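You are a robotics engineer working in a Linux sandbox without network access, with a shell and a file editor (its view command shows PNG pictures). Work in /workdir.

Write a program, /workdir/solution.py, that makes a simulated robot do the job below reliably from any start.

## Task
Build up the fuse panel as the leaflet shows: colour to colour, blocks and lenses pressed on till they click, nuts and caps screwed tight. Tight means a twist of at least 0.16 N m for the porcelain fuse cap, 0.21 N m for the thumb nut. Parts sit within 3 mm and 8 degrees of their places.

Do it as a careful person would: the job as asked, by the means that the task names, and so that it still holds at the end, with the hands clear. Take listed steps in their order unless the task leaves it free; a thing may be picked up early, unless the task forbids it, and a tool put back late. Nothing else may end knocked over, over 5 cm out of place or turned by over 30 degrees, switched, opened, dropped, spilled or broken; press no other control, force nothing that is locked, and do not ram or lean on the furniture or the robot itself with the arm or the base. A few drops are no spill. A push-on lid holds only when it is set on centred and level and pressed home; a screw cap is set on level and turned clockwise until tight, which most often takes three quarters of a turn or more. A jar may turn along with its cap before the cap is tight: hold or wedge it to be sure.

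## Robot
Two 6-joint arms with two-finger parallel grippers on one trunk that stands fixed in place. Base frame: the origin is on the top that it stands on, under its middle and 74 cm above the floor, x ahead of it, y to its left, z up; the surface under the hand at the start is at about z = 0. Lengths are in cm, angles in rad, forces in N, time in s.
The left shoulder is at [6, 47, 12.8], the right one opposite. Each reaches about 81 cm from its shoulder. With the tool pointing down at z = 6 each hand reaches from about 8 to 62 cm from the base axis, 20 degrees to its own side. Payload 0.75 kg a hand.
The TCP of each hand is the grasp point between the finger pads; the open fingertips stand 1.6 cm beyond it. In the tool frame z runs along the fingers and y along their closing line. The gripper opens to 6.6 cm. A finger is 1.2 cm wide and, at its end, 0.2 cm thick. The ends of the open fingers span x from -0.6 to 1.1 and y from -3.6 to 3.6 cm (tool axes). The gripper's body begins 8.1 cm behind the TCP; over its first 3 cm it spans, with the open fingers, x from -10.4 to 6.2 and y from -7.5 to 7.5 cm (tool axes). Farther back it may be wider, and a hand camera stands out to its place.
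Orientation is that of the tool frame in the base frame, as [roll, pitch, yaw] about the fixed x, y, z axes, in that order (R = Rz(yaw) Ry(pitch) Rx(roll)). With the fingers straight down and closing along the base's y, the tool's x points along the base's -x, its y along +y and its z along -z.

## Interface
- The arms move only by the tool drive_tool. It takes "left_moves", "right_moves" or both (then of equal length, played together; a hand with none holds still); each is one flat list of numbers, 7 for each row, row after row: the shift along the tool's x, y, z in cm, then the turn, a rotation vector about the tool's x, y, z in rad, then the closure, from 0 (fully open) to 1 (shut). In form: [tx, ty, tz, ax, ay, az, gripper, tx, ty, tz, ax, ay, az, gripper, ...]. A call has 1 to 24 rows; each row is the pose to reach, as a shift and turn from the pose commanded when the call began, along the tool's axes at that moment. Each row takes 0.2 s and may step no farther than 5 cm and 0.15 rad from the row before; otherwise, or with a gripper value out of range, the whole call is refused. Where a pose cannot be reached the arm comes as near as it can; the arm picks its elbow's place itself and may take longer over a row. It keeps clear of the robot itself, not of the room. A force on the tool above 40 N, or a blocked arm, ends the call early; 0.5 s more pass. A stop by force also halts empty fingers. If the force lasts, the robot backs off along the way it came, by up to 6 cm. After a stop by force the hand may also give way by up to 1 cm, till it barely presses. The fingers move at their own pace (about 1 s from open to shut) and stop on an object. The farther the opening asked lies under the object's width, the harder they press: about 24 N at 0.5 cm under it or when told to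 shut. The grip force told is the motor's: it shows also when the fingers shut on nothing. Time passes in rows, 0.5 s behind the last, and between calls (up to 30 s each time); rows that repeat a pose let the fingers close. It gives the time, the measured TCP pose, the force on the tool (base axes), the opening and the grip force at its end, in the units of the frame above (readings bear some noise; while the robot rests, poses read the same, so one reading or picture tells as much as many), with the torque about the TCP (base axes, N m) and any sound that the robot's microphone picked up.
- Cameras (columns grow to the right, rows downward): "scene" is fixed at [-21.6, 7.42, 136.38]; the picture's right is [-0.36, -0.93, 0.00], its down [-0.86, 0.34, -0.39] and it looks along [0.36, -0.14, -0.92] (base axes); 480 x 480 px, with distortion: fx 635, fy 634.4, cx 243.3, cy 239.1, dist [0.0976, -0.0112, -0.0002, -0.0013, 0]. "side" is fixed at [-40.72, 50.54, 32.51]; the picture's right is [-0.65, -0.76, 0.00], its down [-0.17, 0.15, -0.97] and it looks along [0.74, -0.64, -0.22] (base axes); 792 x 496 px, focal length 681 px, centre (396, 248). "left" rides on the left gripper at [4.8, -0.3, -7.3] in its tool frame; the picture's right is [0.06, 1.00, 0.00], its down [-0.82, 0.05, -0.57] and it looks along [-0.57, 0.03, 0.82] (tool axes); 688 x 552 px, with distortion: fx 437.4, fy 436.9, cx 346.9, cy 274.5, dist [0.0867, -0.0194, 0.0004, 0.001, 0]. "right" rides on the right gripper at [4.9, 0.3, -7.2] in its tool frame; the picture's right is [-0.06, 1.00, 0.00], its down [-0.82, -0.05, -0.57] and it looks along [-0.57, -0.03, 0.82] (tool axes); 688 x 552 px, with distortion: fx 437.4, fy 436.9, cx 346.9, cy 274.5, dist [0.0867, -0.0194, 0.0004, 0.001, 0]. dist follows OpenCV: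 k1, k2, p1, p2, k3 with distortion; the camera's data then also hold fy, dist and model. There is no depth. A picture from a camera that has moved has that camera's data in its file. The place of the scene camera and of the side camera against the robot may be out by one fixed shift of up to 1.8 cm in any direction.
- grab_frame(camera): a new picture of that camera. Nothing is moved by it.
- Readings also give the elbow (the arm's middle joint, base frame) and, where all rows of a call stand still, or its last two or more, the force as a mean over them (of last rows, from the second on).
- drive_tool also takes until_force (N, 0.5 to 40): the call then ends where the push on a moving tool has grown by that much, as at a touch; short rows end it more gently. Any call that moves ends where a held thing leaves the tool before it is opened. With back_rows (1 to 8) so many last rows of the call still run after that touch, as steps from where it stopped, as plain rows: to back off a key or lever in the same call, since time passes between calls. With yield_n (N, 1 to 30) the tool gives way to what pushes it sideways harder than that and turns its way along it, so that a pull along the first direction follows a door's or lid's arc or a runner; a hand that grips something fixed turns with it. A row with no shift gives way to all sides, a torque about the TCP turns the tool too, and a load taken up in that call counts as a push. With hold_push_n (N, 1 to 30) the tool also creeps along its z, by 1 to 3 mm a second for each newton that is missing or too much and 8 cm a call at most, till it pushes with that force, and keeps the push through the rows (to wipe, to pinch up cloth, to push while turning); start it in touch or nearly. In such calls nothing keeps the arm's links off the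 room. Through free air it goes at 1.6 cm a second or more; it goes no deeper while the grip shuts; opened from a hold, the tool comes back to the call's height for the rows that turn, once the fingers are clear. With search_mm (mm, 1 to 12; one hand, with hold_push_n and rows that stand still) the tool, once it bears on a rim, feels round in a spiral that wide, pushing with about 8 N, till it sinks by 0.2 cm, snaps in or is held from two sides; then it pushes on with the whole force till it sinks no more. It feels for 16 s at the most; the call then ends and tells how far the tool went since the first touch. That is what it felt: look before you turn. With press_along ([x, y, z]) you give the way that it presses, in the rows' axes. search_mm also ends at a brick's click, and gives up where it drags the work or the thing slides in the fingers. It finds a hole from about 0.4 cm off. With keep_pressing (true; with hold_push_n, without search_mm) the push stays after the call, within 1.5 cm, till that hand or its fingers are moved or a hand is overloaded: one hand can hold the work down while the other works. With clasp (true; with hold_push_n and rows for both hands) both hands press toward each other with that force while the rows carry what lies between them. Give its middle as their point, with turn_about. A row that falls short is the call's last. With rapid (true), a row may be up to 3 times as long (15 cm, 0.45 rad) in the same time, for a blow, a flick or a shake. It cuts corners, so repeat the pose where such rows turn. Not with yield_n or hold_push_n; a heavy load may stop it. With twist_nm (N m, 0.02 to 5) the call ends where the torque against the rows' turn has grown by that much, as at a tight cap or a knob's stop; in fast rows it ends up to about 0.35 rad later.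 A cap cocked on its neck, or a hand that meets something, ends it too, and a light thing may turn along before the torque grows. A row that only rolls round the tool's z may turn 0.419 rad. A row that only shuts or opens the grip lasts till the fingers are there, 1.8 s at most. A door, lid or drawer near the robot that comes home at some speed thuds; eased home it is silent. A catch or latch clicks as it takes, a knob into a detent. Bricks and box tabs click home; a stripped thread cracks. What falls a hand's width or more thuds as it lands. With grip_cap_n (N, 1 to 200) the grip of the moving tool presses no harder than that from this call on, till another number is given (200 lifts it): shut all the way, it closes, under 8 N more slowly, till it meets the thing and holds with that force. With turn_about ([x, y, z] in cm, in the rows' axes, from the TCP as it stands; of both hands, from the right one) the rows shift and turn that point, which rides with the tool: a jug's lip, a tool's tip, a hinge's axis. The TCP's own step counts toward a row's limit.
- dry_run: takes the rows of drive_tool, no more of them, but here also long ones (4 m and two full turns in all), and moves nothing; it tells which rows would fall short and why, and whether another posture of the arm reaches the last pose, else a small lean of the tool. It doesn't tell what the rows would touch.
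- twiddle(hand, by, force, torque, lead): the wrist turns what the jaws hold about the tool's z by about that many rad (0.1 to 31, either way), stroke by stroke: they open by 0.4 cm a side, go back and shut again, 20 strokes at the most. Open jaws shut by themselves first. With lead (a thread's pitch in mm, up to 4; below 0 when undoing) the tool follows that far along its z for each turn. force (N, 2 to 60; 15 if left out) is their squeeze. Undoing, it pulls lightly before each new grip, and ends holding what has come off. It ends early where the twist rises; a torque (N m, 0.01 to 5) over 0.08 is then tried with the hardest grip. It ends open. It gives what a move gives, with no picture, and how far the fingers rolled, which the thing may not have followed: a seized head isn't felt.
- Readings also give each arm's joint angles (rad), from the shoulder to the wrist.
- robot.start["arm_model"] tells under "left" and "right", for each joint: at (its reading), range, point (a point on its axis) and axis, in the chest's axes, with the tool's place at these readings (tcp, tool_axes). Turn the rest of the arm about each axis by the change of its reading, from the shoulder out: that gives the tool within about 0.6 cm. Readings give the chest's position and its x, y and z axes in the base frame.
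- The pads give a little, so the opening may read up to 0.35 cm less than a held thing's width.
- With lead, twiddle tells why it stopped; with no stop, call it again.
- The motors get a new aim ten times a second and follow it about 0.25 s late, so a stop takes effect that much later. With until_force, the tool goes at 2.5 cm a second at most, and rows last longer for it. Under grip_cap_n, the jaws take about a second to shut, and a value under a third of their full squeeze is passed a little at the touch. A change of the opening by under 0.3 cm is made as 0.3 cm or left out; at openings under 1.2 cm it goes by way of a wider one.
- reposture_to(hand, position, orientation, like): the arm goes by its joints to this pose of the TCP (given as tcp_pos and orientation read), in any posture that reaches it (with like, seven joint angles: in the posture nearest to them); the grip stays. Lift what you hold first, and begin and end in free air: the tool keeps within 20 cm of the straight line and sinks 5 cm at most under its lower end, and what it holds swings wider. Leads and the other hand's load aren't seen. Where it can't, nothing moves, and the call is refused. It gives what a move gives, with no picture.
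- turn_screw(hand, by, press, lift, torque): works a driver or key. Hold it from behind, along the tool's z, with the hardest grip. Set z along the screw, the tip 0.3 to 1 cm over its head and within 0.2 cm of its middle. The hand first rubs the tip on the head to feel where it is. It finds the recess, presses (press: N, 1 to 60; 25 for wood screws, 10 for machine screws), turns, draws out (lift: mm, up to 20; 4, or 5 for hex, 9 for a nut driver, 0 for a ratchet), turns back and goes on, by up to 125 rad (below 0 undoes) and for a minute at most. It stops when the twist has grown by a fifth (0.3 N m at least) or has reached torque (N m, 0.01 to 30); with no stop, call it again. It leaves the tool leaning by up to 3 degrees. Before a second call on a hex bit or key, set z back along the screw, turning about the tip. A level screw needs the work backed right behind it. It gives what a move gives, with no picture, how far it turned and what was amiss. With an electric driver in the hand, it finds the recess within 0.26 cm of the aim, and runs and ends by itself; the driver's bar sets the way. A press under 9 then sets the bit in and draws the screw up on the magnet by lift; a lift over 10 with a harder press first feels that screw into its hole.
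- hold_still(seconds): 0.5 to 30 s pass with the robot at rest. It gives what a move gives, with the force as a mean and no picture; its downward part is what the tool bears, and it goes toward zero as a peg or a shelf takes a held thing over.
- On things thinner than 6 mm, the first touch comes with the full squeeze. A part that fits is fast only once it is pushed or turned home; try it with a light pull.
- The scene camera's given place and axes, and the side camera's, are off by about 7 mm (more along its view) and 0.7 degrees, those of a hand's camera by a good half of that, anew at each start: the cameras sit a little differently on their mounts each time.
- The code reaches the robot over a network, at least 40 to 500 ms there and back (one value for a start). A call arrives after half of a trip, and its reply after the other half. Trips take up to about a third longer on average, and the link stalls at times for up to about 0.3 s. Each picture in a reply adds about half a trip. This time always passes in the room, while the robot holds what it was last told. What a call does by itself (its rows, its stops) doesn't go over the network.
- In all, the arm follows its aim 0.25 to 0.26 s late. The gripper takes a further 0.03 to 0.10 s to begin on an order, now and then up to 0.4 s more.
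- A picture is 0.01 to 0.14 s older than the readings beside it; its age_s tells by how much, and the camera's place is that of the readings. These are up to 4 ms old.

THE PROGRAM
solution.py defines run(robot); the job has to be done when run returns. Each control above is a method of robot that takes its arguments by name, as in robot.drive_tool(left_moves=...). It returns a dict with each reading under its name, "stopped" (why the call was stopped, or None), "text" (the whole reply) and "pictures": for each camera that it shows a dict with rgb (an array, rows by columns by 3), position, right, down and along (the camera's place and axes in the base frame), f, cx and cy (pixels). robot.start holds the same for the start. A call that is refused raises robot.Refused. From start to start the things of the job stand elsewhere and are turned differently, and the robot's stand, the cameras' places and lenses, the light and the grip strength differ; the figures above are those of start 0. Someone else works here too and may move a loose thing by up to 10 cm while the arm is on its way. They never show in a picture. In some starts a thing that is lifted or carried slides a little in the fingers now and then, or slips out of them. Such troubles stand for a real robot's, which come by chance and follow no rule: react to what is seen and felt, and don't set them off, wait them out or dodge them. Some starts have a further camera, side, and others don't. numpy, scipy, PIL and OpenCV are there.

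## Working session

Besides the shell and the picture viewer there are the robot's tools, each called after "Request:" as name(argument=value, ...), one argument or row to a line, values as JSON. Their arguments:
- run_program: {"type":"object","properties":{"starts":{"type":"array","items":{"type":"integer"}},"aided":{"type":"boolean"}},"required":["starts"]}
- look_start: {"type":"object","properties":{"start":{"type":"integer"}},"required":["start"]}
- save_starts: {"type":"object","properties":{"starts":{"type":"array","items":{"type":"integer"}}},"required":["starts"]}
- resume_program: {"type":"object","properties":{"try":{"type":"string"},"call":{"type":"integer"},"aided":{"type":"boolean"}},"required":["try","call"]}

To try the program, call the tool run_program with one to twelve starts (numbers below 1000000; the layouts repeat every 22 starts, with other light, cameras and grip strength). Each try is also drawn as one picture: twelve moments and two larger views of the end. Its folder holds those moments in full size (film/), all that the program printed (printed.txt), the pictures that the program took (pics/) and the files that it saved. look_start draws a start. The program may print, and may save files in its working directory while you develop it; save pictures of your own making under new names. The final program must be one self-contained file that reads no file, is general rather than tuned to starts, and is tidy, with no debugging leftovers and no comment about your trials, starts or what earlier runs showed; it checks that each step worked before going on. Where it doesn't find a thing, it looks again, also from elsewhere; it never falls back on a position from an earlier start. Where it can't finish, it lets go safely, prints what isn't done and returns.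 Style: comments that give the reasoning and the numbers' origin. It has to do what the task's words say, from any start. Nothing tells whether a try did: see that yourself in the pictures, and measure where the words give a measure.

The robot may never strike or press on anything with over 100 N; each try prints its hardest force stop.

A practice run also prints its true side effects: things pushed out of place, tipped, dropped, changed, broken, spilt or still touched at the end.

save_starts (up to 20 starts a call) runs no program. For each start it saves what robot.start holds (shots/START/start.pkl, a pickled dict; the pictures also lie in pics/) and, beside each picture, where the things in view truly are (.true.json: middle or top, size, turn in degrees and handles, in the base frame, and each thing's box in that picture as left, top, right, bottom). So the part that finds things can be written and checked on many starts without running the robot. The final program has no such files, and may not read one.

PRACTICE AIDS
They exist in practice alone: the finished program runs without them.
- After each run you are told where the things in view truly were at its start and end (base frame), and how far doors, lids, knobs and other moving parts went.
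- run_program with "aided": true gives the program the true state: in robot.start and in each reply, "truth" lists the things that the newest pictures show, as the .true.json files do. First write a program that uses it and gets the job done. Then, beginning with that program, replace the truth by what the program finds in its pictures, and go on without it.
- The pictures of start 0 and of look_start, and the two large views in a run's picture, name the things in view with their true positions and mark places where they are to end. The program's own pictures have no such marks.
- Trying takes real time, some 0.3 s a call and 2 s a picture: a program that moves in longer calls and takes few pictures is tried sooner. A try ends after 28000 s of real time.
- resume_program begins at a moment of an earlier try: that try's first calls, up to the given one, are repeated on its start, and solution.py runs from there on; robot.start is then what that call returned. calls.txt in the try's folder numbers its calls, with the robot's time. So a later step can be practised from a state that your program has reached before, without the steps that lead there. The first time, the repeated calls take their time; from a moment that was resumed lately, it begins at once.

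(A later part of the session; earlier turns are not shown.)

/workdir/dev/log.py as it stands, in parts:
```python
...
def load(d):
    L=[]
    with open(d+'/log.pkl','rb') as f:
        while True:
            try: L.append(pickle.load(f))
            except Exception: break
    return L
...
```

```bash
cd /workdir; cat src/s8_handling.py; cat dev/exp3.py; cat dev/log.py dev/state.py dev/build.py
```

```text
# ---------------------------------------------------------------- handling

# Where each arm looks to see its share of the table.
SURVEY = {'right': [(46, -48), (26, -52), (26, -34), (47, -30), (46, -12), (27, -16), (10, -31),
                    (9, -14), (16, 1), (33, 3)],
          'left': [(52, 24), (52, 6), (36, -6), (36, 10), (36, 26), (20, 24), (20, 8), (18, -8),
                   (6, 14), (6, 28)]}
IN_HAND = (.25, .03, .25, .012, .08, .015)      # the pads fix a part's y and its turn about x and z


def in_air(model):
    return [shape._replace(foot=-99.) for shape in model]


class Handler:
    """Finds things on the table, and picks them up and sets them down."""

    def __init__(self, robot):
        self.robot = robot
        self.arms = {hand: Arm(robot, hand) for hand in ('right', 'left')}
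        self.scene = Scene()
        self.random = np.random.default_rng(0)

    def travel(self, arm, goal, held=None):
        """Take the arm to a pose, with the other one out of its way."""
        terrain = Terrain(self.scene)
        for other in self.arms.values():
            side = np.sign(other.shoulder[1])
            rest = pose(attitude(-.3 * side), (30, 42 * side, 26))
            if other is not arm and norm(other.tool[:3, 3] - rest[:3, 3]) > 6:
                other.follow(terrain.route(other, rest))
        if held is None:
            arm.follow(terrain.route(arm, goal))
        else:
            arm.follow(terrain.route(arm, goal, held.points[::4]), speed=.65)
        if norm(difference(arm.tool, goal) * [1, 1, 1, 15, 15, 15]) > 2:
            raise Trouble(f'the {arm.hand} hand did not get where it was sent')

    def look_at(self, arm, aim, distance, turn=0., tilt=0., lean=0.):
        """A view of a point, or None if there is no roomy pose for it."""
        aim = np.r_[aim, 0.][:3]
        T = Terrain(self.scene).viewpoint(arm, aim, distance, bearing(arm, aim) + turn, tilt, lean)
        if T is None:
            return None
        self.travel(arm, T)
        return arm.look()

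    def sweep(self, arm, turn):
        views = [self.look_at(arm, aim, 34, turn * (-1) ** i)
                 for i, aim in enumerate(SURVEY[arm.hand])]
        return [view for view in views if view is not None]

    def sight_panel(self, arm, panel):
        """Look at the panel from a dozen postures, which tell the joints' errors apart."""
        model, views = bare_panel(), []
        nearest, spread = (19, .42) if arm.hand == 'right' else (24, .3)
        for k in range(24):
            aim = panel[:3, 3] + [*self.random.uniform(-3, 3, 2), 2]
            view = self.look_at(arm, aim, nearest + self.random.uniform(0, 9),
                                (k % 12 - 5.5) * spread, *self.random.uniform(-.4, .4, 2))
            if view is None:
                continue
            views.append(view)
            found = find_plate(view, model, 2.5, ROUGHLY) or fit(
                view, model, panel, ROUGHLY,
                start=scan(view, model, panel, np.array([3.5, 3.5, 0, 0, 0, .12])))
            if found.quality > .62 and found.count > 100:
                arm.note_panel(view, found)
            if k >= 11 and len(arm.sightings) >= 10:
                break
        if len(arm.sightings) < 4:
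            raise Trouble(f'the {arm.hand} camera does not see the panel well')
        return views

    def survey(self):
        """Calibrate both arms on the panel, and find all that stands on the table."""
        views, panel = [], None
        for arm in self.arms.values():
            own = []
            for turn in (.5, -.9):
                own += self.sweep(arm, turn)
                arm.gain = white_balance(own)
                for view in own:
                    view.refresh()
                if panel is None:
                    fits = filter(None, (find_plate(view, bare_panel(), 2.5, ROUGHLY) for view in own))
                    best = max(fits, key=lambda found: found.quality * found.count, default=None)
                    panel = best and pose(rot_z(yaw_of(best.pose)), best.pose[:3, 3] * [1, 1, 0])
                if panel is not None:
                    break
            else:
                raise Trouble('the panel is nowhere to be seen')
            own += self.sight_panel(arm, panel)
            arm.fingers = max((arm.find_fingers(some) for some in (own, own[:10], own[10:])),
                              key=lambda found: found.quality)
            panel = calibrate([a for a in self.arms.values() if a.fingers], panel)
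            views += own
        self.scene.panel = panel
        for view in views:
            view.refresh()
            self.scene.look_for_cover(view)
        for view in views * 2:      # the second round drops what later views disprove
            self.scene.look_for_parts(view)
        for view in views:
            self.scene.chart(view)

    def candidates(self, kind, colour):
        parts = [part for part in self.scene.loose
                 if (part.kind, part.colour) == (kind, colour) and part.score > .55]
        best = max((part.score for part in parts), default=0)
        return [part for part in parts if part.score > best - .15]

    def choose(self, kind, colour):
        """The part of this sort that is easiest to get at, and the next move for it."""
        plans = [(part, Planner(self.scene, self.arms, part).plan(part))
                 for part in self.candidates(kind, colour)]
        return min((plan for plan in plans if plan[1] is not None),
                   key=lambda plan: plan[1].cost, default=(None, None))

    def inspect(self, arm, part):
        """Read the part afresh from close by; None if it is not there."""
        view = arm.look()
        self.scene.loose = [other for other in self.scene.loose if other is not part]
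        if part.kind == 'cover':
            found = fit(view, part.model, part.pose, ON_TABLE)
            readings = [replace(part, pose=found.pose, score=found.quality, distance=15.)]
        else:
            readings = [measure(view, part, (24, 10, 4))]
            if readings[0].score < .85:
                readings += [identify(view, part.colour, middle)
                             for middle in patches(view, part.colour)
                             if norm(view.ground(middle, part.waist[2]) - part.waist) < 3]
        best = max(filter(None, readings), key=lambda reading: reading.trust)
        if best.score > .6:
            self.scene.loose.append(best)
        self.scene.observe(view)
        return best if best in self.scene.loose else None

    def in_hand(self, view, held, behind='table'):
        """The held part with its pose in the tool's frame fitted to the view."""
        found = fit(view, in_air(held.model), held.pose, IN_HAND, (20, 10, 4), view.arm.mount,
                    behind=behind, spacing=4)
        return replace(held, pose=found.pose, score=found.quality)

    def pick(self, part, grip):
        """Pick the part up; gives it with its pose in the tool's frame, or None to plan anew."""
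        arm = grip.arm
        arm.opening = grip.opening
        self.travel(arm, grip.tool @ shift(z=-grip.back))
        seen = self.inspect(arm, part)
        if seen is None or seen.kind != part.kind:
            return None
        change = motion_between(part, seen)
        if change is None or norm(seen.waist - part.waist) > 1.2:
            return None
        tool = change @ grip.tool
        arm.slide(tool @ shift(z=-1.2))
        arm.slide(tool, .25)
        arm.settle(tool, TIP * Z, .12, 2)
        arm.set_opening(0)
        self.scene.loose.remove(seen)
        if abs(arm.width + .1 - grip.span) > .4:
            arm.set_opening(grip.opening)
            arm.slide(tool @ shift(z=-grip.back))
            self.scene.observe(arm.look())
            return None
        held = replace(seen, pose=inv(tool) @ seen.pose)
        held.pose[[0, 2], 3] = (inv(arm.tool) @ seen.pose)[[0, 2], 3]
        arm.slide(shift(z=3.5) @ tool)
        return self.in_hand(arm.look(), held)

    def put_down(self, held, grip, target):
        arm = grip.arm
        planned = target.pose @ inv(grip.held)
        self.travel(arm, shift(z=3) @ planned, held)
        view = arm.look()
        held = self.in_hand(view, held)
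        tool = target.pose @ inv(held.pose)
        arm.slide(shift(z=.8) @ tool)
        arm.slide(shift(z=-.1) @ tool, .2)
        arm.set_opening(grip.opening)
        placed_part = replace(target, pose=arm.tool @ held.pose)
        placed_part = placed_part.resting(target.pose[:3, :3], *placed_part.waist[:2])
        arm.slide(tool @ shift(z=-grip.back), .4)
        self.inspect(arm, placed_part)

    def fetch(self, kind, colour):
        """Get a part of this sort into the right hand, held as it is built in."""
        for _ in range(12):
            part, move = self.choose(kind, colour)
            if part is None:
                raise Trouble(f'no {colour} {kind} to be had')
            held = self.pick(part, move.grip)
            if held is not None and move.target is None:
                return held
            if held is not None:
                self.put_down(held, move.grip, move.target)
        raise Trouble(f'the {colour} {kind} could not be picked up')


def motion_between(part, seen):
    """The shift and turn on the table from one reading of a part to another, if they are alike."""
    turn = 0.
    if angle_between(part.pose[:3, 2], seen.pose[:3, 2]) > .3:
        return None
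    if part.kind in ('block', 'cover') or abs(part.pose[2, 2]) < .9:
        axis = 2 if abs(part.pose[2, 2]) < .9 else 0
        turn = np.arctan2(*seen.pose[1::-1, axis]) - np.arctan2(*part.pose[1::-1, axis])
        turn = wrap(2 * turn) / 2
    return pose(rot_z(turn), seen.waist) @ shift(*-part.waist) if abs(turn) < .3 else None
import traceback,re
np.set_printoptions(precision=2,suppress=True,linewidth=200)
def say(b,*a):
    t=' '.join(str(x) for x in a);b.robot.note(kind='say',text=t)
def extra(r): return ' | '.join(l for l in r['text'].split('\n') if not re.match(r'(clock|left_|right_|chest)',l))
def status(b,tag,held,panel):
    a=b.arms['right'];p=inv(panel)@a.tool@held.pose
    say(b,tag,'xyz',p[:3,3],'tilt %.1f'%np.degrees(np.arccos(min(p[2,2],1))),'F',a.reply['right_force'],'w',a.width,extra(a.reply))
def still(a,n=3,**kw): a.take(a.robot.drive_tool(**a.rows(a.joints,[a.joints]*n),**kw))
def insert(b,held,xy,entry,seat):
    a=b.arms['right'];S=b.scene;ter=Terrain(S);kind=held.kind
    def tool_for(P,z,ang,held): return P@pose(rot_z(ang),(*xy,z))@inv(held.pose)
    hover=max(entry+1.2,4.5)+(.6 if kind=='cover' else 0)
    angs=[0] if kind=='cover' else [0,np.pi] if kind=='block' else HEADINGS
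    def cost(ang):
        T=tool_for(S.panel,hover,ang,held);look=-T[:3,0]@(S.panel[:3,3]-T[:3,3])
        return ter.cost(a,T,a.width)-.05*look+.3*abs(wrap(np.arctan2(-T[0,1],T[1,1])-bearing(a,T[:3,3])))
    ang=min(angs,key=cost)
    b.travel(a,tool_for(S.panel,hover,ang,held),held)
    P=S.panel
    for z in (entry+.45,):
        b.robot.note(kind='hover',held=dict(held.__dict__),panel=P);v=a.look()
        h2=b.in_hand(v,held,'any')
        hid=v.hidden|(cv2.dilate(silhouette(v,apply(v.tool,h2.points)).astype(np.uint8),np.ones((9,9),np.uint8))>0)
        f=fit(v,panel_model(S.built),P,(.3,.3,.1,.004,.004,.02),(16,8,4),hidden=hid)
        say(b,'hover',held,'held',held.pose[:3,3],'%.2f'%held.score,'->',difference(h2.pose,held.pose)*[1,1,1,57,57,57],'%.2f'%h2.score,'panel',difference(f.pose,P)*[1,1,1,57,57,57],'%.2f'%f.quality,f.count)
        if f.quality>.5 and f.count>40: P=f.pose
        if h2.score>.55: held=h2
        T=tool_for(P,z,ang,held);a.slide(T,.3);status(b,' above',held,P)
        a.settle(T,held.pose[:3,3],.05,5);status(b,' settled',held,P)
    b.robot.note(kind='entry',held=dict(held.__dict__),panel=P);a.look()
    a.slide(tool_for(P,entry-.4,ang,held),.12);status(b,' entered',held,P)
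    if seat<entry-.6: a.slide(tool_for(P,seat-.2,ang,held),.2);status(b,' down',held,P)
    if kind in('block','lens'):
        for n in (10,20,30):
            still(a,10,hold_push_n=n);status(b,' push%d'%n,held,P)
            if 'click' in a.reply['text']: break
    if kind in('nut','cap'):
        still(a,6,hold_push_n=4);status(b,' push4',held,P)
        b.robot.note(kind='set',held=dict(held.__dict__),panel=P);a.look()
        for i in range(3):
            a.take(b.robot.twiddle(hand='right',by=9.,force=20,torque=.27 if kind=='nut' else .21,lead=1.5));status(b,' twiddle',held,P)
            b.robot.note(kind='turned',held=dict(held.__dict__),panel=P);a.look()
            if a.reply['stopped'] or 'tight' in a.reply['text'] or 'twist' in a.reply['text']: break
    p=inv(P)@a.tool@held.pose
    a.set_opening(KINDS[kind].width+.9);status(b,' open',held,P)
    a.slide(shift(z=4.5)@a.tool,.4)
    S.built.append(replace(held,pose=pose(p=(*xy,seat))))
    b.robot.note(kind='after',part=dict(S.built[-1].__dict__),panel=P);r=b.robot.grab_frame(camera='right')
    tr=[t for t in r.get('truth') or [] if t['name']=='fuse panel']
    if tr:
        TP=pose(rot_z(np.radians(tr[0]['yaw'])),[*tr[0]['centre'][:2],0])
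        for t in r['truth']:
            c=apply(inv(TP),t['centre'])
            if kind in t['name'] and norm(c[:2]-xy)<3.2: say(b,' truth',t['name'],c,t['tilt'],t['foot_top_z'],'panel',tr[0]['centre'],tr[0]['yaw'])
def run(robot):
    robot=Logged(robot);b=Handler(robot)
    b.survey();dump_state(b,'survey')
    say(b,'survey',[(len(a.sightings),round(a.fingers.quality,2),np.degrees(a.offset)) for a in b.arms.values()],b.scene.panel[:3,3],[(str(p),round(p.score,2)) for p in b.scene.loose])
    jobs=[('block',c,xy,2.,1.4) for c,xy in CLIPS.items()]+[('ring',c,xy,4.01,3.1) for c,xy in SOCKETS.items()]+[('cartridge',c,xy,4.01,2.) for c,xy in SOCKETS.items()]
    jobs+=[('cover','grey',(0,0),6.9,3.92)]+[('nut','brass',xy,5.96,5.) for xy in STUDS]+[('lens','orange',xy,5.49,4.2) for xy in LAMPS]+[('cap','white',xy,7.,3.6) for xy in SOCKETS.values()]
    for i,(kind,c,xy,entry,seat) in enumerate(jobs):
        try:
            say(b,'==',kind,c,b.arms['right'].reply['clock']);held=b.fetch(kind,c);insert(b,held,np.array(xy),entry,seat)
        except Exception as e:
            say(b,traceback.format_exc()[-500:]);print(kind,c,repr(e)[:100])
            for a in b.arms.values():
                if a.opening==0: a.set_opening(6)
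        dump_state(b,i)
import pickle,time,cv2
class Logged:
    def __init__(s,robot):
        s.r=robot;s.Refused=robot.Refused;s.start=robot.start;s.n=0;s.f=open('log.pkl','wb');s.t0=time.time()
        s.dump('start',{},robot.start)
    def dump(s,name,kw,r):
        d={k:v for k,v in r.items() if k!='pictures'};d['pictures']={}
        for c,p in r.get('pictures',{}).items():
            d['pictures'][c]={k:v for k,v in p.items() if k!='rgb'}
            d['pictures'][c]['jpg']=cv2.imencode('.jpg',p['rgb'][:,:,::-1],[cv2.IMWRITE_JPEG_QUALITY,98,cv2.IMWRITE_JPEG_SAMPLING_FACTOR,cv2.IMWRITE_JPEG_SAMPLING_FACTOR_444])[1].tobytes()
        pickle.dump(dict(n=s.n,name=name,kw=kw,r=d,t=time.time()-s.t0),s.f);s.f.flush()
    def note(s,**kw): pickle.dump(dict(n=s.n,name='note',kw=kw,r={'pictures':{}},t=time.time()-s.t0),s.f);s.f.flush()
    def __getattr__(s,name):
        def call(**kw):
            r=getattr(s.r,name)(**kw);s.n+=1;s.dump(name,kw,r);return r
        return call
def load(d):
    L=[]
    with open(d+'/log.pkl','rb') as f:
        while True:
            try: L.append(pickle.load(f))
            except Exception: break
    return L
def rgb(p):
    import numpy as np
    return cv2.imdecode(np.frombuffer(p['jpg'],np.uint8),1)[:,:,::-1].copy()
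def dump_state(b,label):
    d={k:v for k,v in b.__dict__.items() if k not in('robot','arms','scene')}
    part=lambda p:dict(p.__dict__)
    st=dict(arms={h:{k:(tuple(v) if k=='fingers' and v is not None else v) for k,v in a.__dict__.items() if k not in('robot','reply')} for h,a in b.arms.items()},
        panel=b.scene.panel,built=[part(p) for p in b.scene.built],loose=[part(p) for p in b.scene.loose],votes=__import__('zlib').compress(b.scene.votes.tobytes(),1),
        own={k:v for k,v in d.items() if isinstance(v,(int,float,str,np.ndarray))})
    b.robot.note(kind='state',label=label,state=st)
def load_state(b,st):
    for h,a in b.arms.items():
        a.__dict__.update(st['arms'][h]);a.fingers=a.fingers and Fit(*a.fingers)
    b.scene.panel=st['panel'];b.scene.built=[Part(**p) for p in st['built']];b.scene.loose=[Part(**p) for p in st['loose']]
    b.scene.votes=np.frombuffer(__import__('zlib').decompress(st['votes']),np.int16).reshape(4,*GRID).copy();b.__dict__.update(st['own'])
import sys,glob,os
os.chdir('/workdir')
core=''.join(open(f).read() for f in sorted(glob.glob('src/s*.py')))
open('dev/sol.py','w').write(core)
if len(sys.argv)>1:
    extra=''.join('\n\n'+open('dev/'+f).read() for f in sys.argv[1:] if f!='final')
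    open('solution.py','w').write(core+extra)
```

View /workdir/start0/pics/000_scene.png

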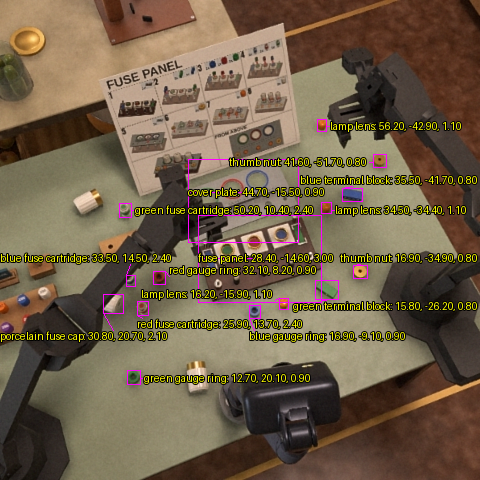

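```bash
cd /workdir; ls runs dev; cat dev/says.py dev/rp.py dev/f1.py dev/mont.py; ls runs/006_start0; tail -30 runs/006_start0/printed.txt
```

```text
dev:
a1.py
a2.py
a3.py
a4.py
a5.py
a6.py
a7.py
b1.py
b2.py
ba.py
ba2.py
build.py
c1.py
c2.py
c3.py
c4.py
c5.py
c6.py
c7.py
c8.py
d1.py
d2.py
d3.py
d4.py
data.py
e1.py
exp1.py
exp2.py
exp3.py
exp4.py
f1.py
f2.py
f3.py
f4.py
f5.py
f6.py
f7.py
fing.pkl
g.pkl
g1.py
g2.pkl
g2.py
g3.py
g4.py
g5.py
g6.py
g7.py
g8.py
geo.py
kin.py
log.py
mont.py
obs.pkl
parts.pkl
rp.py
says.py
sol.py
state.py
vis0.py

runs:
003_start0
004_start0
004_start1
004_start2
004_start3
005_start0
005_start1
005_start11
005_start12
005_start16
005_start3
005_start6
005_start9
006_start0
006_start12
006_start3
006_start6
007_start0
007_start3
007_start6
import sys,re;from log import load
for d in sys.argv[1:]:
    print('#####',d)
    for e in load('../runs/'+d):
        if e['name']=='note' and e['kw'].get('kind')=='say': print(e['n'],re.sub(r'right joints allow[^]]*\]( \| )?|np.float64','',e['kw']['text']))
from data import *
import pickle,zlib
exec(open('state.py').read())
class Lazy:
    def __init__(s,arm,e,reply,note): s.arm,s.e,s.reply,s.note,s.n=arm,e,reply,note,e['n']
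    def view(s):
        s.arm.take(s.reply);c=dict(s.e['r']['pictures'][s.arm.hand]);c['rgb']=rgb(c);v=View(s.arm,c);v.n=s.n;v.note=s.note;v.truth=s.e['r'].get('truth');return v
def rerun(d,base=None):
    L=load('../runs/'+d);b=Handler(Fake(L));V=[];note={};reply=L[0]['r']
    states=[e['kw']['state'] for e in (load('../runs/'+base) if base else L) if e['name']=='note' and e['kw'].get('kind')=='state']
    if states: load_state(b,states[0])
    for e in L[1:]:
        if 'left_width' in e['r']: reply=e['r']
        if e['name']=='note' and e['kw'].get('kind')!='say': note=e['kw']
        if e['name']=='grab_frame': V.append(Lazy(b.arms[e['kw']['camera']],e,reply,note));note={}
    return L,b,V,states
def held_overlay(v,held,half=2.6,out=260,**kw):
    return overlay(v,in_air(held.model),v.tool@held.pose,apply(v.tool@held.pose,[0,0,KINDS[held.kind].height/2]),half,out,**kw)
def recal(b,d):
    c,P=pickle.load(open(f'/tmp/cal_{d}.pkl','rb'))
    for h,a in b.arms.items(): a.offset,a.flex,a.mount=c[h]
    b.scene.panel=P
from rp import *
import sys
d=sys.argv[1];lo,hi=int(sys.argv[2]),int(sys.argv[3])
L,b,V,st=rerun(d);a=b.arms['right'];prev=None
for e in L[1:]:
    if e['name']=='note':
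        if lo<=e['n']<=hi and e['kw'].get('kind')=='say': print('   #',e['kw']['text'][:60])
        continue
    r=e['r']
    if 'right_width' in r:
        q0,T0=a.joints.copy(),a.read.copy();a.take(r)
        if lo<=e['n']<=hi:
            kw=dict(e['kw']);m=kw.pop('right_moves',None);kw.pop('left_moves',None)
            cmd=''
            if m is not None:
                m=np.reshape(m,(-1,7));Tc=T0@pose(rot(m[-1,3:6]),m[-1,:3]);cmd='rows %d dq %s'%(len(m),(inverse(a.shoulder,Tc)-inverse(a.shoulder,T0))*1000)
            print(e['n'],e['name'],'%.1f'%r['clock'],cmd,'got',(a.joints-q0)*1000,'dp',a.read[:3,3]-T0[:3,3],'F',r['right_force'],'w',a.width,kw)
    elif e['name']=='grab_frame' and e['kw']['camera']=='right' and lo<=e['n']<=hi:
        T=camera_pose(r['pictures']['right'])@inv(a.given_mount);print(e['n'],'frame dp',T[:3,3]-a.read[:3,3],list(r.keys())[:8] if e['n']==lo else '')
import cv2, numpy as np, sys
def mont(files, cols, out, scale=1.0, labels=None):
    ims=[cv2.imread(f) if isinstance(f,str) else f for f in files]
    h=max(i.shape[0] for i in ims); w=max(i.shape[1] for i in ims)
    rows=(len(ims)+cols-1)//cols
    M=np.zeros((rows*h,cols*w,3),np.uint8)
    for k,i in enumerate(ims):
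        i=i.copy()
        if labels: cv2.putText(i,str(labels[k]),(4,18),0,0.6,(0,255,255),2)
        M[k//cols*h:k//cols*h+i.shape[0],k%cols*w:k%cols*w+i.shape[1]]=i
    if scale!=1: M=cv2.resize(M,None,fx=scale,fy=scale,interpolation=cv2.INTER_AREA if scale<1 else cv2.INTER_CUBIC)
    cv2.imwrite(out,M)
calls.txt
film
film.png
log.pkl
pics
printed.txt
solution.py
block green Trouble('the green block could not be picked up')
nut brass Trouble('the right arm cannot reach that far')
cap white Trouble('the right arm cannot reach that far')
cap white Trouble('no white cap to be had')
```

```bash
cd /workdir/dev; python3 says.py 006_start6 | cut -c1-230 | head -150
```

```text
##### 006_start6
93 survey [(12, (0.88), array([ 0.42,  0.2 , -0.05, -1.16,  0.2 ,  3.69])), (12, (0.87), array([-0.74,  0.75, -0.54,  2.58,  0.69,  1.47]))] [ 23.24 -10.79   0.01] [('grey cover', (0.89)), ('orange lens', (0.85)), ('brass nut', (0
93 == block blue 98.3
119 Traceback (most recent call last):
  File "solution.py", line 1796, in run
    say(b,'==',kind,c,b.arms['right'].reply['clock']);held=b.fetch(kind,c);insert(b,held,np.array(xy),entry,seat)
                                                           ~~~~~~~^^^^^^^^
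  File "solution.py", line 1676, in fetch
    raise Trouble(f'the {colour} {kind} could not be picked up')
<run_path>.Trouble: the blue block could not be picked up

119 == block green 242.8
150 hover green block held [0.36 0.03 2.5 ] 0.60 -> [ 0.01  0.   -0.03  0.05 -0.32  0.12] 0.56 panel [-0.03 -0.   -0.01 -0.17  0.03  0.05] 0.82 173
151  above xyz [10.77  2.66  2.36] tilt 0.1 F [-0.2, 0.9, 1.6] w 1.39 
156  settled xyz [10.75  2.71  2.37] tilt 0.4 F [3.1, 3.6, -1.2] w 1.39 
158  entered xyz [10.62  2.61  2.13] tilt 0.8 F [-0.9, -1.5, 11.8] w 1.39 
159  push10 xyz [10.62  2.62  2.1 ] tilt 0.8 F [-3.6, -3.0, 11.0] w 1.39 
160  push20 xyz [10.56  2.69  2.05] tilt 0.9 F [-3.7, -3.6, 19.3] w 1.39 
161  push30 xyz [10.45  2.79  1.98] tilt 1.4 F [-4.3, -6.7, 30.4] w 1.39 
162  open xyz [10.72  2.67  1.32] tilt 0.6 F [-3.1, -5.3, 17.1] w 2.28 
164  truth green terminal block [10.96  2.49  2.6 ] 61 [1.4, 3.8] panel [23.4, -10.8, 3.0] -91.0
164 == ring green 316.3
191 hover green ring held [0.22 0.03 2.93] 0.60 -> [ 0.02  0.   -0.03 -0.04  0.16  0.06] 0.57 panel [-0.   -0.02 -0.   -0.07 -0.13 -0.  ] 0.82 278
192  above xyz [-6.69  2.93  4.67] tilt 0.3 F [0.7, -0.7, 1.9] w 2.35 
196  settled xyz [-6.5   3.02  4.45] tilt 0.1 F [-2.5, -4.3, -1.4] w 2.35 
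198  entered xyz [-6.5   2.98  3.82] tilt 0.2 F [-0.7, 0.5, 4.9] w 2.35 
199  down xyz [-6.52  2.95  3.  ] tilt 0.2 F [0.7, 3.5, 9.9] w 2.35 
200  open xyz [-6.37  2.87  2.62] tilt 0.5 F [-0.3, 1.1, 2.7] w 3.43 
202  truth green gauge ring [-6.45  2.99  4.  ] 0 [3.1, 4.9] panel [23.4, -10.8, 3.0] -91.0
202 == ring red 371.0
211 hover red ring held [0.12 0.03 2.56] 0.56 -> [ 0.01  0.   -0.01 -0.09  0.17 -0.  ] 0.52 panel [ 0.02  0.01  0.    0.11 -0.09  0.01] 0.80 328
212  above xyz [-0.03  2.91  4.5 ] tilt 0.1 F [0.3, 0.4, 0.8] w 2.3 
214  settled xyz [-0.01  2.96  4.26] tilt 0.2 F [1.0, 1.0, 0.9] w 2.3 
216  entered xyz [-0.1   3.    3.65] tilt 0.2 F [0.1, 1.4, 3.0] w 2.3 
217  down xyz [-0.04  2.98  3.04] tilt 0.1 F [-1.4, 2.1, 10.9] w 2.3 
218  open xyz [-0.29  2.53  3.05] tilt 0.2 F [-1.5, 1.0, 10.5] w 3.36 
220  truth red gauge ring [0.05 3.   4.  ] 0 [3.1, 4.9] panel [23.4, -10.8, 3.0] -91.0
220 == ring blue 393.7
263 hover blue ring held [0.14 0.03 2.76] 0.51 -> [ 0.01  0.01 -0.01  0.    0.26  0.01] 0.58 panel [ 0.03 -0.03  0.01  0.12 -0.01 -0.02] 0.69 386
264  above xyz [6.48 2.98 4.44] tilt 0.4 F [0.3, 0.0, 1.2] w 2.35 
264  settled xyz [6.48 2.98 4.44] tilt 0.4 F [0.3, 0.0, 1.2] w 2.35 
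266  entered xyz [6.4  2.95 3.46] tilt 0.4 F [-0.8, 2.4, 2.3] w 2.35 
267  down xyz [6.39 2.91 2.98] tilt 0.3 F [-1.0, 1.9, 5.4] w 2.35 
268  open xyz [6.66 3.12 2.85] tilt 0.2 F [0.1, 3.2, 7.9] w 3.36 
270  truth blue gauge ring [6.55 2.91 4.  ] 0 [3.1, 4.9] panel [23.4, -10.8, 3.0] -91.0
270 == cartridge green 479.6
297 hover green cartridge held [0.18 0.03 4.45] 0.67 -> [ 0.    0.01  0.04 -0.08  0.29 -0.06] 0.61 panel [ 0.02 -0.03 -0.01 -0.01 -0.13  0.07] 0.84 278
298  above xyz [-6.61  2.69  4.53] tilt 0.6 F [0.1, 0.5, 1.8] w 1.94 
302  settled xyz [-6.49  2.99  4.46] tilt 0.7 F [-3.2, -3.9, -0.3] w 1.94 
304  entered xyz [-6.68  3.1   4.08] tilt 0.4 F [-0.5, 0.2, 6.6] w 1.94 
305  down xyz [-6.9   3.18  3.34] tilt 1.7 F [-2.8, -1.8, 23.9] w 1.94 
306  open xyz [-6.24  3.14  1.29] tilt 0.5 F [1.0, 0.5, 1.1] w 3.05 
308  truth green fuse cartridge [-6.56  3.19  5.9 ] 0 [3.5, 8.3] panel [23.4, -10.8, 3.0] -91.0
308 == cartridge red 536.6
317 hover red cartridge held [0.26 0.06 4.49] 0.59 -> [-0.01  0.01  0.07 -0.12  0.35  0.01] 0.66 panel [ 0.03 -0.01 -0.02  0.06 -0.09 -0.  ] 0.79 307
318  above xyz [-0.09  2.91  4.54] tilt 0.1 F [0.3, -0.7, 5.4] w 1.94 
323  settled xyz [-0.01  2.96  4.45] tilt 0.8 F [0.9, 4.2, 3.9] w 1.94 
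325  entered xyz [-0.    3.    4.15] tilt 0.5 F [-0.3, 0.9, 9.6] w 1.94 
326  down xyz [-0.53  3.21  3.27] tilt 1.8 F [-3.2, -3.2, 26.6] w 1.94 
327  open xyz [0.32 3.   1.17] tilt 0.8 F [-0.6, 0.7, 2.4] w 3.05 
329  truth red fuse cartridge [-0.05  3.1   5.9 ] 0 [3.5, 8.3] panel [23.4, -10.8, 3.0] -91.0
329 == cartridge blue 564.8
357 hover blue cartridge held [0.42 0.05 4.42] 0.61 -> [-0.    0.01  0.01 -0.08  0.03 -0.03] 0.65 panel [ 0.03 -0.02  0.01  0.04 -0.08 -0.02] 0.75 359
358  above xyz [6.49 2.97 4.52] tilt 0.2 F [-0.1, -1.8, 4.7] w 1.94 
358  settled xyz [6.49 2.97 4.52] tilt 0.2 F [-0.1, -1.8, 4.7] w 1.94 
360  entered xyz [6.3  3.03 4.17] tilt 0.6 F [0.0, -0.8, 16.1] w 1.94 
361  down xyz [5.63 3.36 3.18] tilt 2.6 F [-3.4, -1.8, 27.5] w 1.94 
362  open xyz [6.63 2.92 1.19] tilt 0.5 F [0.0, -0.3, 4.4] w 3.07 
364  truth blue fuse cartridge [6.25 3.11 6.1 ] 9 [3.5, 8.7] panel [23.4, -10.8, 3.0] -91.0
364 == cover grey 623.8
373 hover grey cover held [ 0.26 -1.15  2.08] 0.79 -> [-0.   -0.   -0.   -0.1   0.03  0.1 ] 0.82 panel [0. 0. 0. 0. 0. 0.] 0.00 0
374  above xyz [-0.05  0.1   7.56] tilt 0.4 F [-0.1, 0.3, 1.0] w 0.84 
375  settled xyz [ 0.04 -0.01  7.48] tilt 0.1 F [-1.0, -0.5, -0.5] w 0.84 
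377  entered xyz [ 0.03 -0.02  6.52] tilt 0.1 F [-1.2, 0.8, -0.1] w 0.84 
378  down xyz [-0.06 -0.07  4.01] tilt 0.4 F [0.6, -1.0, 8.0] w 0.84 
379  open xyz [-0.04 -0.05  3.82] tilt 0.1 F [0.7, -1.0, 3.8] w 1.73 
381  truth cover plate [-0.   0.1  4.9] 0 [4.0, 5.7] panel [23.4, -10.8, 3.0] -91.0
381 == nut brass 645.8
392 hover brass nut held [-0.34  0.03  2.14] 0.36 -> [ 0.02 -0.   -0.01  0.13  1.77  0.04] 0.42 panel [-0.02 -0.02  0.21  0.04 -0.07 -0.07] 0.62 257
393  above xyz [-10.81  -4.22   6.36] tilt 0.5 F [0.4, 4.4, -0.7] w 2.88 
393  settled xyz [-10.81  -4.22   6.36] tilt 0.5 F [0.4, 4.4, -0.7] w 2.88 
395  entered xyz [-10.8   -4.27   5.57] tilt 0.2 F [0.7, -0.4, 2.2] w 2.88 
396  down xyz [-10.95  -4.36   5.26] tilt 0.3 F [0.3, 1.7, 7.6] w 2.88 
397  push4 xyz [-10.96  -4.38   5.23] tilt 0.4 F [-1.1, -2.3, 4.2] w 2.86 
399  twiddle xyz [-10.32  -4.86   3.67] tilt 3.1 F [-1.6, -5.5, -1.0] w 3.98 fingers rolled: 3.84 | strokes: 2 | stopped: the grip shut on nothing
401  open xyz [-10.34  -4.28   3.71] tilt 3.1 F [-1.1, -0.9, 2.7] w 3.82 
401 say(b,'==',kind,c,b.arms['right'].reply['clock']);held=b.fetch(kind,c);insert(b,held,np.array(xy),entry,seat)
                                                                           ~~~~~~^^^^^^^^^^^^^^^^^^^^^^^^^^^^^^^^
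  File "solution.py", line 1779, in insert
    a.slide(shift(z=4.5)@a.tool,.4)
    ~~~~~~~^^^^^^^^^^^^^^^^^^^^^^^^
  File "solution.py", line 763, in slide
    raise Trouble(f'the {self.hand} arm cannot reach that far')
<run_path>.Trouble: the right arm cannot reach that far

401 == nut brass 728.6
412 hover brass nut held [-0.44  0.03  2.1 ] 0.39 -> [-0.02 -0.    0.06 -0.04  2.74 -0.11] 0.30 panel [-0.1  -0.08  0.17  0.2   0.09  0.25] 0.64 262
413  above xyz [10.95 -4.15  6.26] tilt 0.6 F [-1.9, 0.0, 1.4] w 2.69 
414  settled xyz [10.82 -4.18  6.22] tilt 0.2 F [0.2, 0.2, 1.0] w 2.69 
416  entered xyz [10.69 -4.17  5.53] tilt 0.2 F [-0.8, 0.2, 4.9] w 2.69 
417  down xyz [10.82 -4.28  5.11] tilt 0.3 F [-1.6, -3.1, 13.2] w 2.69 
418  push4 xyz [10.89 -4.32  5.05] tilt 0.3 F [-0.3, -0.9, 8.1] w 2.69 
420  twiddle xyz [ 9.83 -4.23  5.21] tilt 0.8 F [-0.1, -0.3, -0.2] w 0.0 fingers rolled: 2.793 | strokes: 2 | stopped: the grip shut on nothing
422  open xyz [ 9.82 -4.25  5.21] tilt 0.8 F [0.1, 0.7, 0.2] w 3.79 
424  truth thumb nut [ 9.07 -3.74  5.2 ] 0 [4.4, 5.9] panel [23.4, -10.7, 3.0] -91.0
424 == lens orange 795.5
433 hover orange lens held [0.45 0.04 2.1 ] 0.79 -> [ 0.05  0.    0.11  0.01 -1.5  -0.02] 0.63 panel [-0.13  0.06  0.12  0.   -0.22 -0.01] 0.46 332
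434  above xyz [-6.61 -4.05  6.06] tilt 0.4 F [-2.7, -5.1, -0.9] w 1.97 
435  settled xyz [-6.53 -4.16  6.08] tilt 0.4 F [-2.1, -3.5, -0.1] w 1.97 
437  entered xyz [-6.56 -4.27  5.1 ] tilt 0.1 F [-0.2, 1.2, 1.4] w 1.97 
438  down xyz [-6.57 -4.3   4.65] tilt 0.3 F [-2.1, -2.2, 15.4] w 1.97 heard: snap
439  push10 xyz [-6.58 -4.3   4.65] tilt 0.3 F [-2.0, -3.3, 12.3] w 1.97 
440  push20 xyz [-6.58 -4.31  4.63] tilt 0.6 F [-2.9, -4.8, 21.6] w 1.97 
441  push30 xyz [-6.58 -4.15  3.67] tilt 1.0 F [-4.6, -11.9, 33.5] w 1.87 
442  open xyz [-7.03 -4.14  3.74] tilt 2.0 F [-4.2, -10.9, 29.3] w 2.76 
444  truth lamp lens [-6.53 -4.21  5.5 ] 0 [4.5, 6.6] panel [23.4, -10.7, 3.0] -91.0
444 == lens orange 829.9
453 hover orange lens held [0.41 0.03 2.13] 0.68 -> [ 0.01  0.01  0.02  0.1   1.74 -0.04] 0.65 panel [-0.01 -0.01  0.06  0.11 -0.13 -0.  ] 0.68 212
454  above xyz [ 0.07 -4.17  5.73] tilt 0.5 F [2.4, 4.9, -1.0] w 1.94 
455  settled xyz [ 0.   -4.24  5.73] tilt 0.1 F [1.9, 4.3, -1.1] w 1.94 
457  entered xyz [ 0.05 -4.25  5.23] tilt 0.2 F [-0.9, 0.1, 1.6] w 1.94 
458  down xyz [-0.12 -4.24  4.44] tilt 0.5 F [-1.6, -0.8, 9.8] w 1.94 
459  push10 xyz [-0.15 -4.24  4.42] tilt 0.6 F [-1.4, -2.0, 12.0] w 1.94 
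460  push20 xyz [-0.25 -4.24  4.28] tilt 0.9 F [-3.6, -3.6, 20.4] w 1.94 heard: snap
461  push30 xyz [-0.45 -4.11  3.72] tilt 1.3 F [-5.0, -8.6, 29.5] w 1.85 
462  open xyz [-0.72 -4.53  3.7 ] tilt 1.7 F [-4.8, -6.3, 27.3] w 2.9 
464  truth lamp lens [-0.03 -4.2   5.5 ] 0 [4.5, 6.6] panel [23.4, -10.7, 3.0] -91.0
464 == lens orange 862.5
474 hover orange lens held [0.32 0.03 1.98] 0.78 -> [ 0.01  0.01  0.    0.11  1.28 -0.01] 0.70 panel [ 0.03  0.03  0.07  0.15 -0.15  0.09] 0.40 350
475  above xyz [ 6.39 -4.3   5.9 ] tilt 0.4 F [1.2, 1.3, 2.2] w 1.97 
480  settled xyz [ 6.4  -4.16  6.06] tilt 0.3 F [-0.2, 2.0, -1.9] w 1.97 
482  entered xyz [ 6.45 -4.24  5.37] tilt 0.4 F [-1.1, 0.2, 6.9] w 1.97 
483  down xyz [ 6.37 -4.34  4.47] tilt 0.2 F [-3.1, -3.1, 17.9] w 1.97 heard: snap
484  push10 xyz [ 6.37 -4.34  4.47] tilt 0.2 F [-1.6, 0.6, 11.2] w 1.97 
485  push20 xyz [ 6.35 -4.33  4.42] tilt 0.4 F [-3.5, -2.8, 20.0] w 1.97 
486  push30 xyz [ 6.19 -4.2   3.93] tilt 0.9 F [-4.8, -4.6, 27.7] w 1.87 
487  open xyz [ 5.89 -4.58  3.92] tilt 1.2 F [-6.9, -5.1, 29.6] w 2.9 
489  truth lamp lens [ 6.48 -4.29  5.5 ] 0 [4.5, 6.6] panel [23.4, -10.7, 3.0] -91.0
489 == cap white 902.5
532 hover white cap held [-0.2   0.03  4.98] 0.62 -> [-0.    0.    0.01 -0.06  0.05  0.12] 0.67 panel [ 0.04  0.    0.12 -0.22 -0.15 -0.1 ] 0.66 181
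533  above xyz [-6.49  2.95  7.52] tilt 0.3 F [0.9, 1.2, 1.6] w 4.08 
533  settled xyz [-6.49  2.95  7.52] tilt 0.3 F [0.9, 1.2, 1.6] w 4.08 
535  entered xyz [-6.46  2.97  6.38] tilt 0.2 F [0.0, 0.4, 1.9] w 4.08 
536  down xyz [-6.36  2.78  3.96] tilt 0.5 F [-1.7, -2.6, 14.5] w 3.98 
537  push4 xyz [-6.36  2.78  3.97] tilt 0.5 F [-1.7, -3.6, 5.3] w 3.98 
539  twiddle xyz [-6.36  2.93  3.83] tilt 2.5 F [0.1, 0.5, -0.2] w 6.14 fingers rolled: 7.575 | strokes: 8
541  twiddle xyz [-6.24  2.95  3.05] tilt 2.2 F [1.3, 1.5, -0.7] w 6.6 fingers rolled: 9.006 | strokes: 4
543  twiddle xyz [-6.63  2.39  2.85] tilt 1.8 F [1.4, 3.7, 1.5] w 6.6 fingers rolled: 1.92 | strokes: 5 | stopped: the twist at the wrist rose to the torque asked for
545  open xyz [-6.48  2.31  2.87] tilt 2.1 F [-3.1, -2.4, -1.6] w 4.99 
547 == cap white 1186.6
```

```bash
cd /workdir/dev; cat data.py; cat g7.py; cat ../runs/006_start6/printed.txt | cut -c1-300 | tail; tail -5 ../runs/006_start6/calls.txt
```

```text
from c1 import *
def session(st,run='005'):
    L,A,V=replay(f'../runs/{run}_start{st}');P=None;truth=None
    for e in L:
        k=e['kw']
        if e['name']=='note' and k.get('kind')=='calibration':
            a=A[k['hand']];a.offset,a.flex,a.mount,a.calibrated=k['offset'],k['flex'],k['mount'],True;P=k['P']
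        if e['name']=='note' and k.get('kind')=='truth': truth=k['truth']
    for a in A.values(): a.gain=white_balance([v for v in V if v.arm is a and v.note.get('kind')=='survey'])
    for v in V: v.refresh()
    return A,V,P,truth
def crop(v,c,half=3.2,out=330):
    uv=v.project(np.array(c));r=half*v.f/norm(np.array(c)-v.camera[:3,3]);s=out/(2*r)
    M=np.array([[s,0,out/2-s*uv[0]],[0,s,out/2-s*uv[1]]]);return cv2.warpAffine(v.rgb[:,:,::-1],M,(out,out),flags=cv2.INTER_CUBIC),M

PAL={'table':(110,150,110),'white':(255,255,255),'brass':(40,170,220),'red':(0,0,255),'green':(0,255,0),'blue':(255,60,0),'orange':(0,110,255),'black':(0,0,0),'glare':(255,0,255),'any':(90,70,70)}
def classimg(v):
    pal=np.zeros((len(COLOURS),3),np.uint8)
    for k,c in PAL.items(): pal[COLOUR_INDEX[k]]=c
    return pal[v.classes]
def overlay(v,model,T,c=None,half=3,out=270,camera=None,**kw):
    im,M=crop(v,T[:3,3] if c is None else c,half,out);l=outline(v,model,inv(v.camera if camera is None else camera)@T,spacing=4,**kw)
    if l:
        for p in l.uv@M[:,:2].T+M[:,2]: cv2.circle(im,tuple(np.round(p*16).astype(int)),14,(255,0,255),-1,cv2.LINE_AA,4)
    return im
from rp import *
HOME={'block':1.5,'ring':3.1,'cartridge':3.5,'cover':4.0,'nut':4.7,'lens':4.5,'cap':3.05}
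ims=[]
for d,ns in (('006_start12',(384,506,580)),('006_start6',(381,))):
    L,b,V,st=rerun(d);recal(b,d);P=b.scene.panel;built=[]
    for z in V:
        k=z.note.get('kind')
        if k=='after':
            p=Part(**z.note['part']);p.pose[2,3]=HOME[p.kind];built.append(p)
        if z.n in ns:
            v=z.view();m=panel_model(built);f=fit(v,m,P,(.3,.3,.1,.004,.004,.02),(16,8,4),spacing=4);print(f.quality,f.count)
            im=np.clip(v.rgb*v.gain,0,255).astype(np.uint8)[:,:,::-1].copy();l=outline(v,m,inv(v.camera)@f.pose,spacing=4)
            for p in l.uv: cv2.circle(im,tuple(np.round(p*16).astype(int)),12,(255,0,255),-1,cv2.LINE_AA,4)
            ims.append(im)
mont(ims,2,'../v/m1.png',1.1)
block blue Trouble('the blue block could not be picked up')
nut brass Trouble('the right arm cannot reach that far')
cap white Trouble('the right arm cannot reach that far')
655 1393.5 s drive_tool
656 1393.8 s grab_frame
657 1464.3 s twiddle
658 1464.7 s grab_frame
659 1466.5 s drive_tool
```

```bash
cd /workdir/dev; cat g6.py; cat f5.py | head -50; cat c1.py | head -40; ls /tmp/cal_* 2>/dev/null
```

```text
from rp import *
HOME={'block':1.5,'ring':3.1,'cartridge':3.5,'cover':4.0,'nut':4.3,'lens':4.5,'cap':3.05}
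import sys
for d in ('006_start12','006_start6','006_start3'):
    L,b,V,st=rerun(d);recal(b,d);P=b.scene.panel;built=[];E=[]
    for z in V:
        k=z.note.get('kind')
        if k=='after':
            p=Part(**z.note['part']);p.pose[2,3]=HOME[p.kind];built.append(p)
        if k in('hover','after') and any(p.kind=='cover' for p in built):
            v=z.view();hid=v.hidden
            if k=='hover':
                h=Part(**z.note['held']);hid=v.hidden|(cv2.dilate(silhouette(v,apply(v.tool,h.points)).astype(np.uint8),np.ones((15,15),np.uint8))>0)
            m=panel_model([p for p in built if p.kind not in('nut','cap')]);
            cov=[s if s.layer in(5,6) else s._replace(colour='any') for s in m]
            fix=[s._replace(colour='any') if s.layer in (6,) else s._replace(foot=99) if s.layer==5 else s for s in m]
            c=apply(inv(P),v.tool[:3,3])*[1,1,0]+[0,0,4.3];o=[]
            for mm in(cov,fix):
                f=fit(v,mm,P,(.3,.3,.3,.004,.004,.02),(16,8,4),hidden=hid,spacing=4);o+=[*(apply(inv(P)@f.pose,c)-c)*10,f.quality,f.count]
            print(d,z.n,k,np.array(o))
# pairs of (inspect view, in-hand view) for the build grips
from rp import *
def pairs(runs,cal=True):
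  out=[]
  for d in runs:
    L,b,V,st=rerun(d)
    if cal: recal(b,d)
    a=b.arms['right'];R={e['n']:e for e in L if e['name']!='note'}
    for i,z in enumerate(V):
        if z.note.get('kind')=='hover':
            h=Part(**z.note['held']);v0,v1=V[i-2].view(),V[i-1].view()
            if v1.width<.3: continue
            close=[n for n in range(v0.n,v1.n) if R[n]['name']=='drive_tool' and R[n]['kw']['right_moves'][-1]==1][0]
            a.take(R[close]['r']);Tc=a.tool;a.take(R[close-1]['r']);Tb=a.tool
            p=Tc@h.pose;part=replace(h,pose=pose(rot_z(yaw_of(p)),[*p[:2,3],0]))
            out.append((d,h,v0,v1,part,Tb,Tc))
  return out
if __name__=='__main__':
  S=pairs(['006_start0','006_start3','006_start6','006_start12'])
  for kind in KINDS:
    E=[]
    for d,h,v0,v1,part,Tb,Tc in S:
        if h.kind!=kind: continue
        f=fit(v0,part.model,part.pose,ON_TABLE,(24,10,4),spacing=4);g=fit(v0,part.model,f.pose,(1,1,1,.004,.004,.3),(6,4),spacing=4)
        exp=inv(Tc)@f.pose;k=fit(v1,in_air(h.model),exp,(1,1,1,.004,.004,.015),(20,10,4),v1.arm.mount,spacing=4)
        e=np.r_[10*g.pose[2,3],f.quality,exp[:3,3]*10,10*(k.pose-exp)[:3,3],k.quality,10*(inv(Tc)@Tb)[:3,3],v1.width];E.append(e)
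        if kind=='nut': print('    ',e)
    print(kind,len(E),'\n  zfree,q,exp xyz,fit-exp xyz,q,move on closing,w\n',np.mean(E,0),'\n',np.std(E,0))
from sol import *; from log import load,rgb; from mont import mont
import time
np.set_printoptions(precision=2,suppress=True,linewidth=190)
class Fake:
    def __init__(s,L):
        s.start=L[0]['r']
def replay(d):
    L=load(d);R=Fake(L);A={h:Arm(R,h) for h in('left','right')};V=[];note={}
    for e in L[1:]:
        if 'left_width' in e['r']:
            for a in A.values(): a.take(e['r'])
        if e['name']=='note': note=e['kw']
        if e['name']=='grab_frame' and e['kw']['camera'] in A:
            h=e['kw']['camera'];c=dict(e['r']['pictures'][h]);c['rgb']=rgb(c);v=View(A[h],c);v.n=e['n'];v.note=note;v.truth=e['r'].get('truth');V.append(v)
    return L,A,V
def tpose(t): return pose(rot_z(np.radians(t['yaw'])),[*t['centre'][:2],0])
if __name__=='__main__':
  for st in range(4):
    L,A,V=replay(f'../runs/004_start{st}');a=A['right'];V=[v for v in V if v.arm is a][:46]
    TP=tpose([t for t in L[0]['r']['truth'] if t['name']=='fuse panel'][0]);m=bare_panel();t0=time.time()
    S=[]
    for v in V:
        f=fit(v,m,TP,[3,3,3,.1,.1,.1],start=scan(v,m,TP))
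        if f.quality>.6 and f.count>120: S.append((v,v.camera,f))
    t1=time.time()
    P=a.calibrate(V[:4],S[:10],TP,[2,2,.02,.001,.001,.1]);t2=time.time()
    print(st,len(S),'t',t1-t0,t2-t1,'off',np.degrees(a.offset),'flex',a.flex*1000,'mount',a.mount[:3,3],'panel',difference(P,TP),'sc',a.scatter.std())
    E=[]
    for v,c,f in S[10:]:
        v.refresh();g=fit(v,m,P,[3,3,3,.1,.1,.1]);E.append(np.r_[10*(g.pose@inv(P)@v.tool-v.tool)[:3,3],np.degrees(difference(g.pose,P)[3:])])
    print('   test',np.mean(E,0),np.std(E,0))
/tmp/cal_006_start0.pkl
/tmp/cal_006_start12.pkl
/tmp/cal_006_start3.pkl
/tmp/cal_006_start6.pkl
```

```bash
cd /workdir; ls src; cp -r src /tmp/src_backup_a; cd dev; python3 - <<'E'
from log import load
import collections
L=load('../runs/006_start6')
c=collections.Counter()
for e in L:
    r=e['r']
    if r.get('heard'): c[('heard',repr(r['heard']))]+=1
    if r.get('stopped'): c[('stopped',repr(r['stopped'])[:200])]+=1
print(c)
E
```

```text
s1_geometry.py
s2_models.py
s3_vision.py
s4_arm.py
s5_parts.py
s6_scene.py
s7_motion.py
s8_handling.py
Counter({('stopped', "'the grip shut on nothing'"): 4, ('heard', "'snap'"): 3, ('stopped', "'the twist at the wrist rose to the torque asked for'"): 1})
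```

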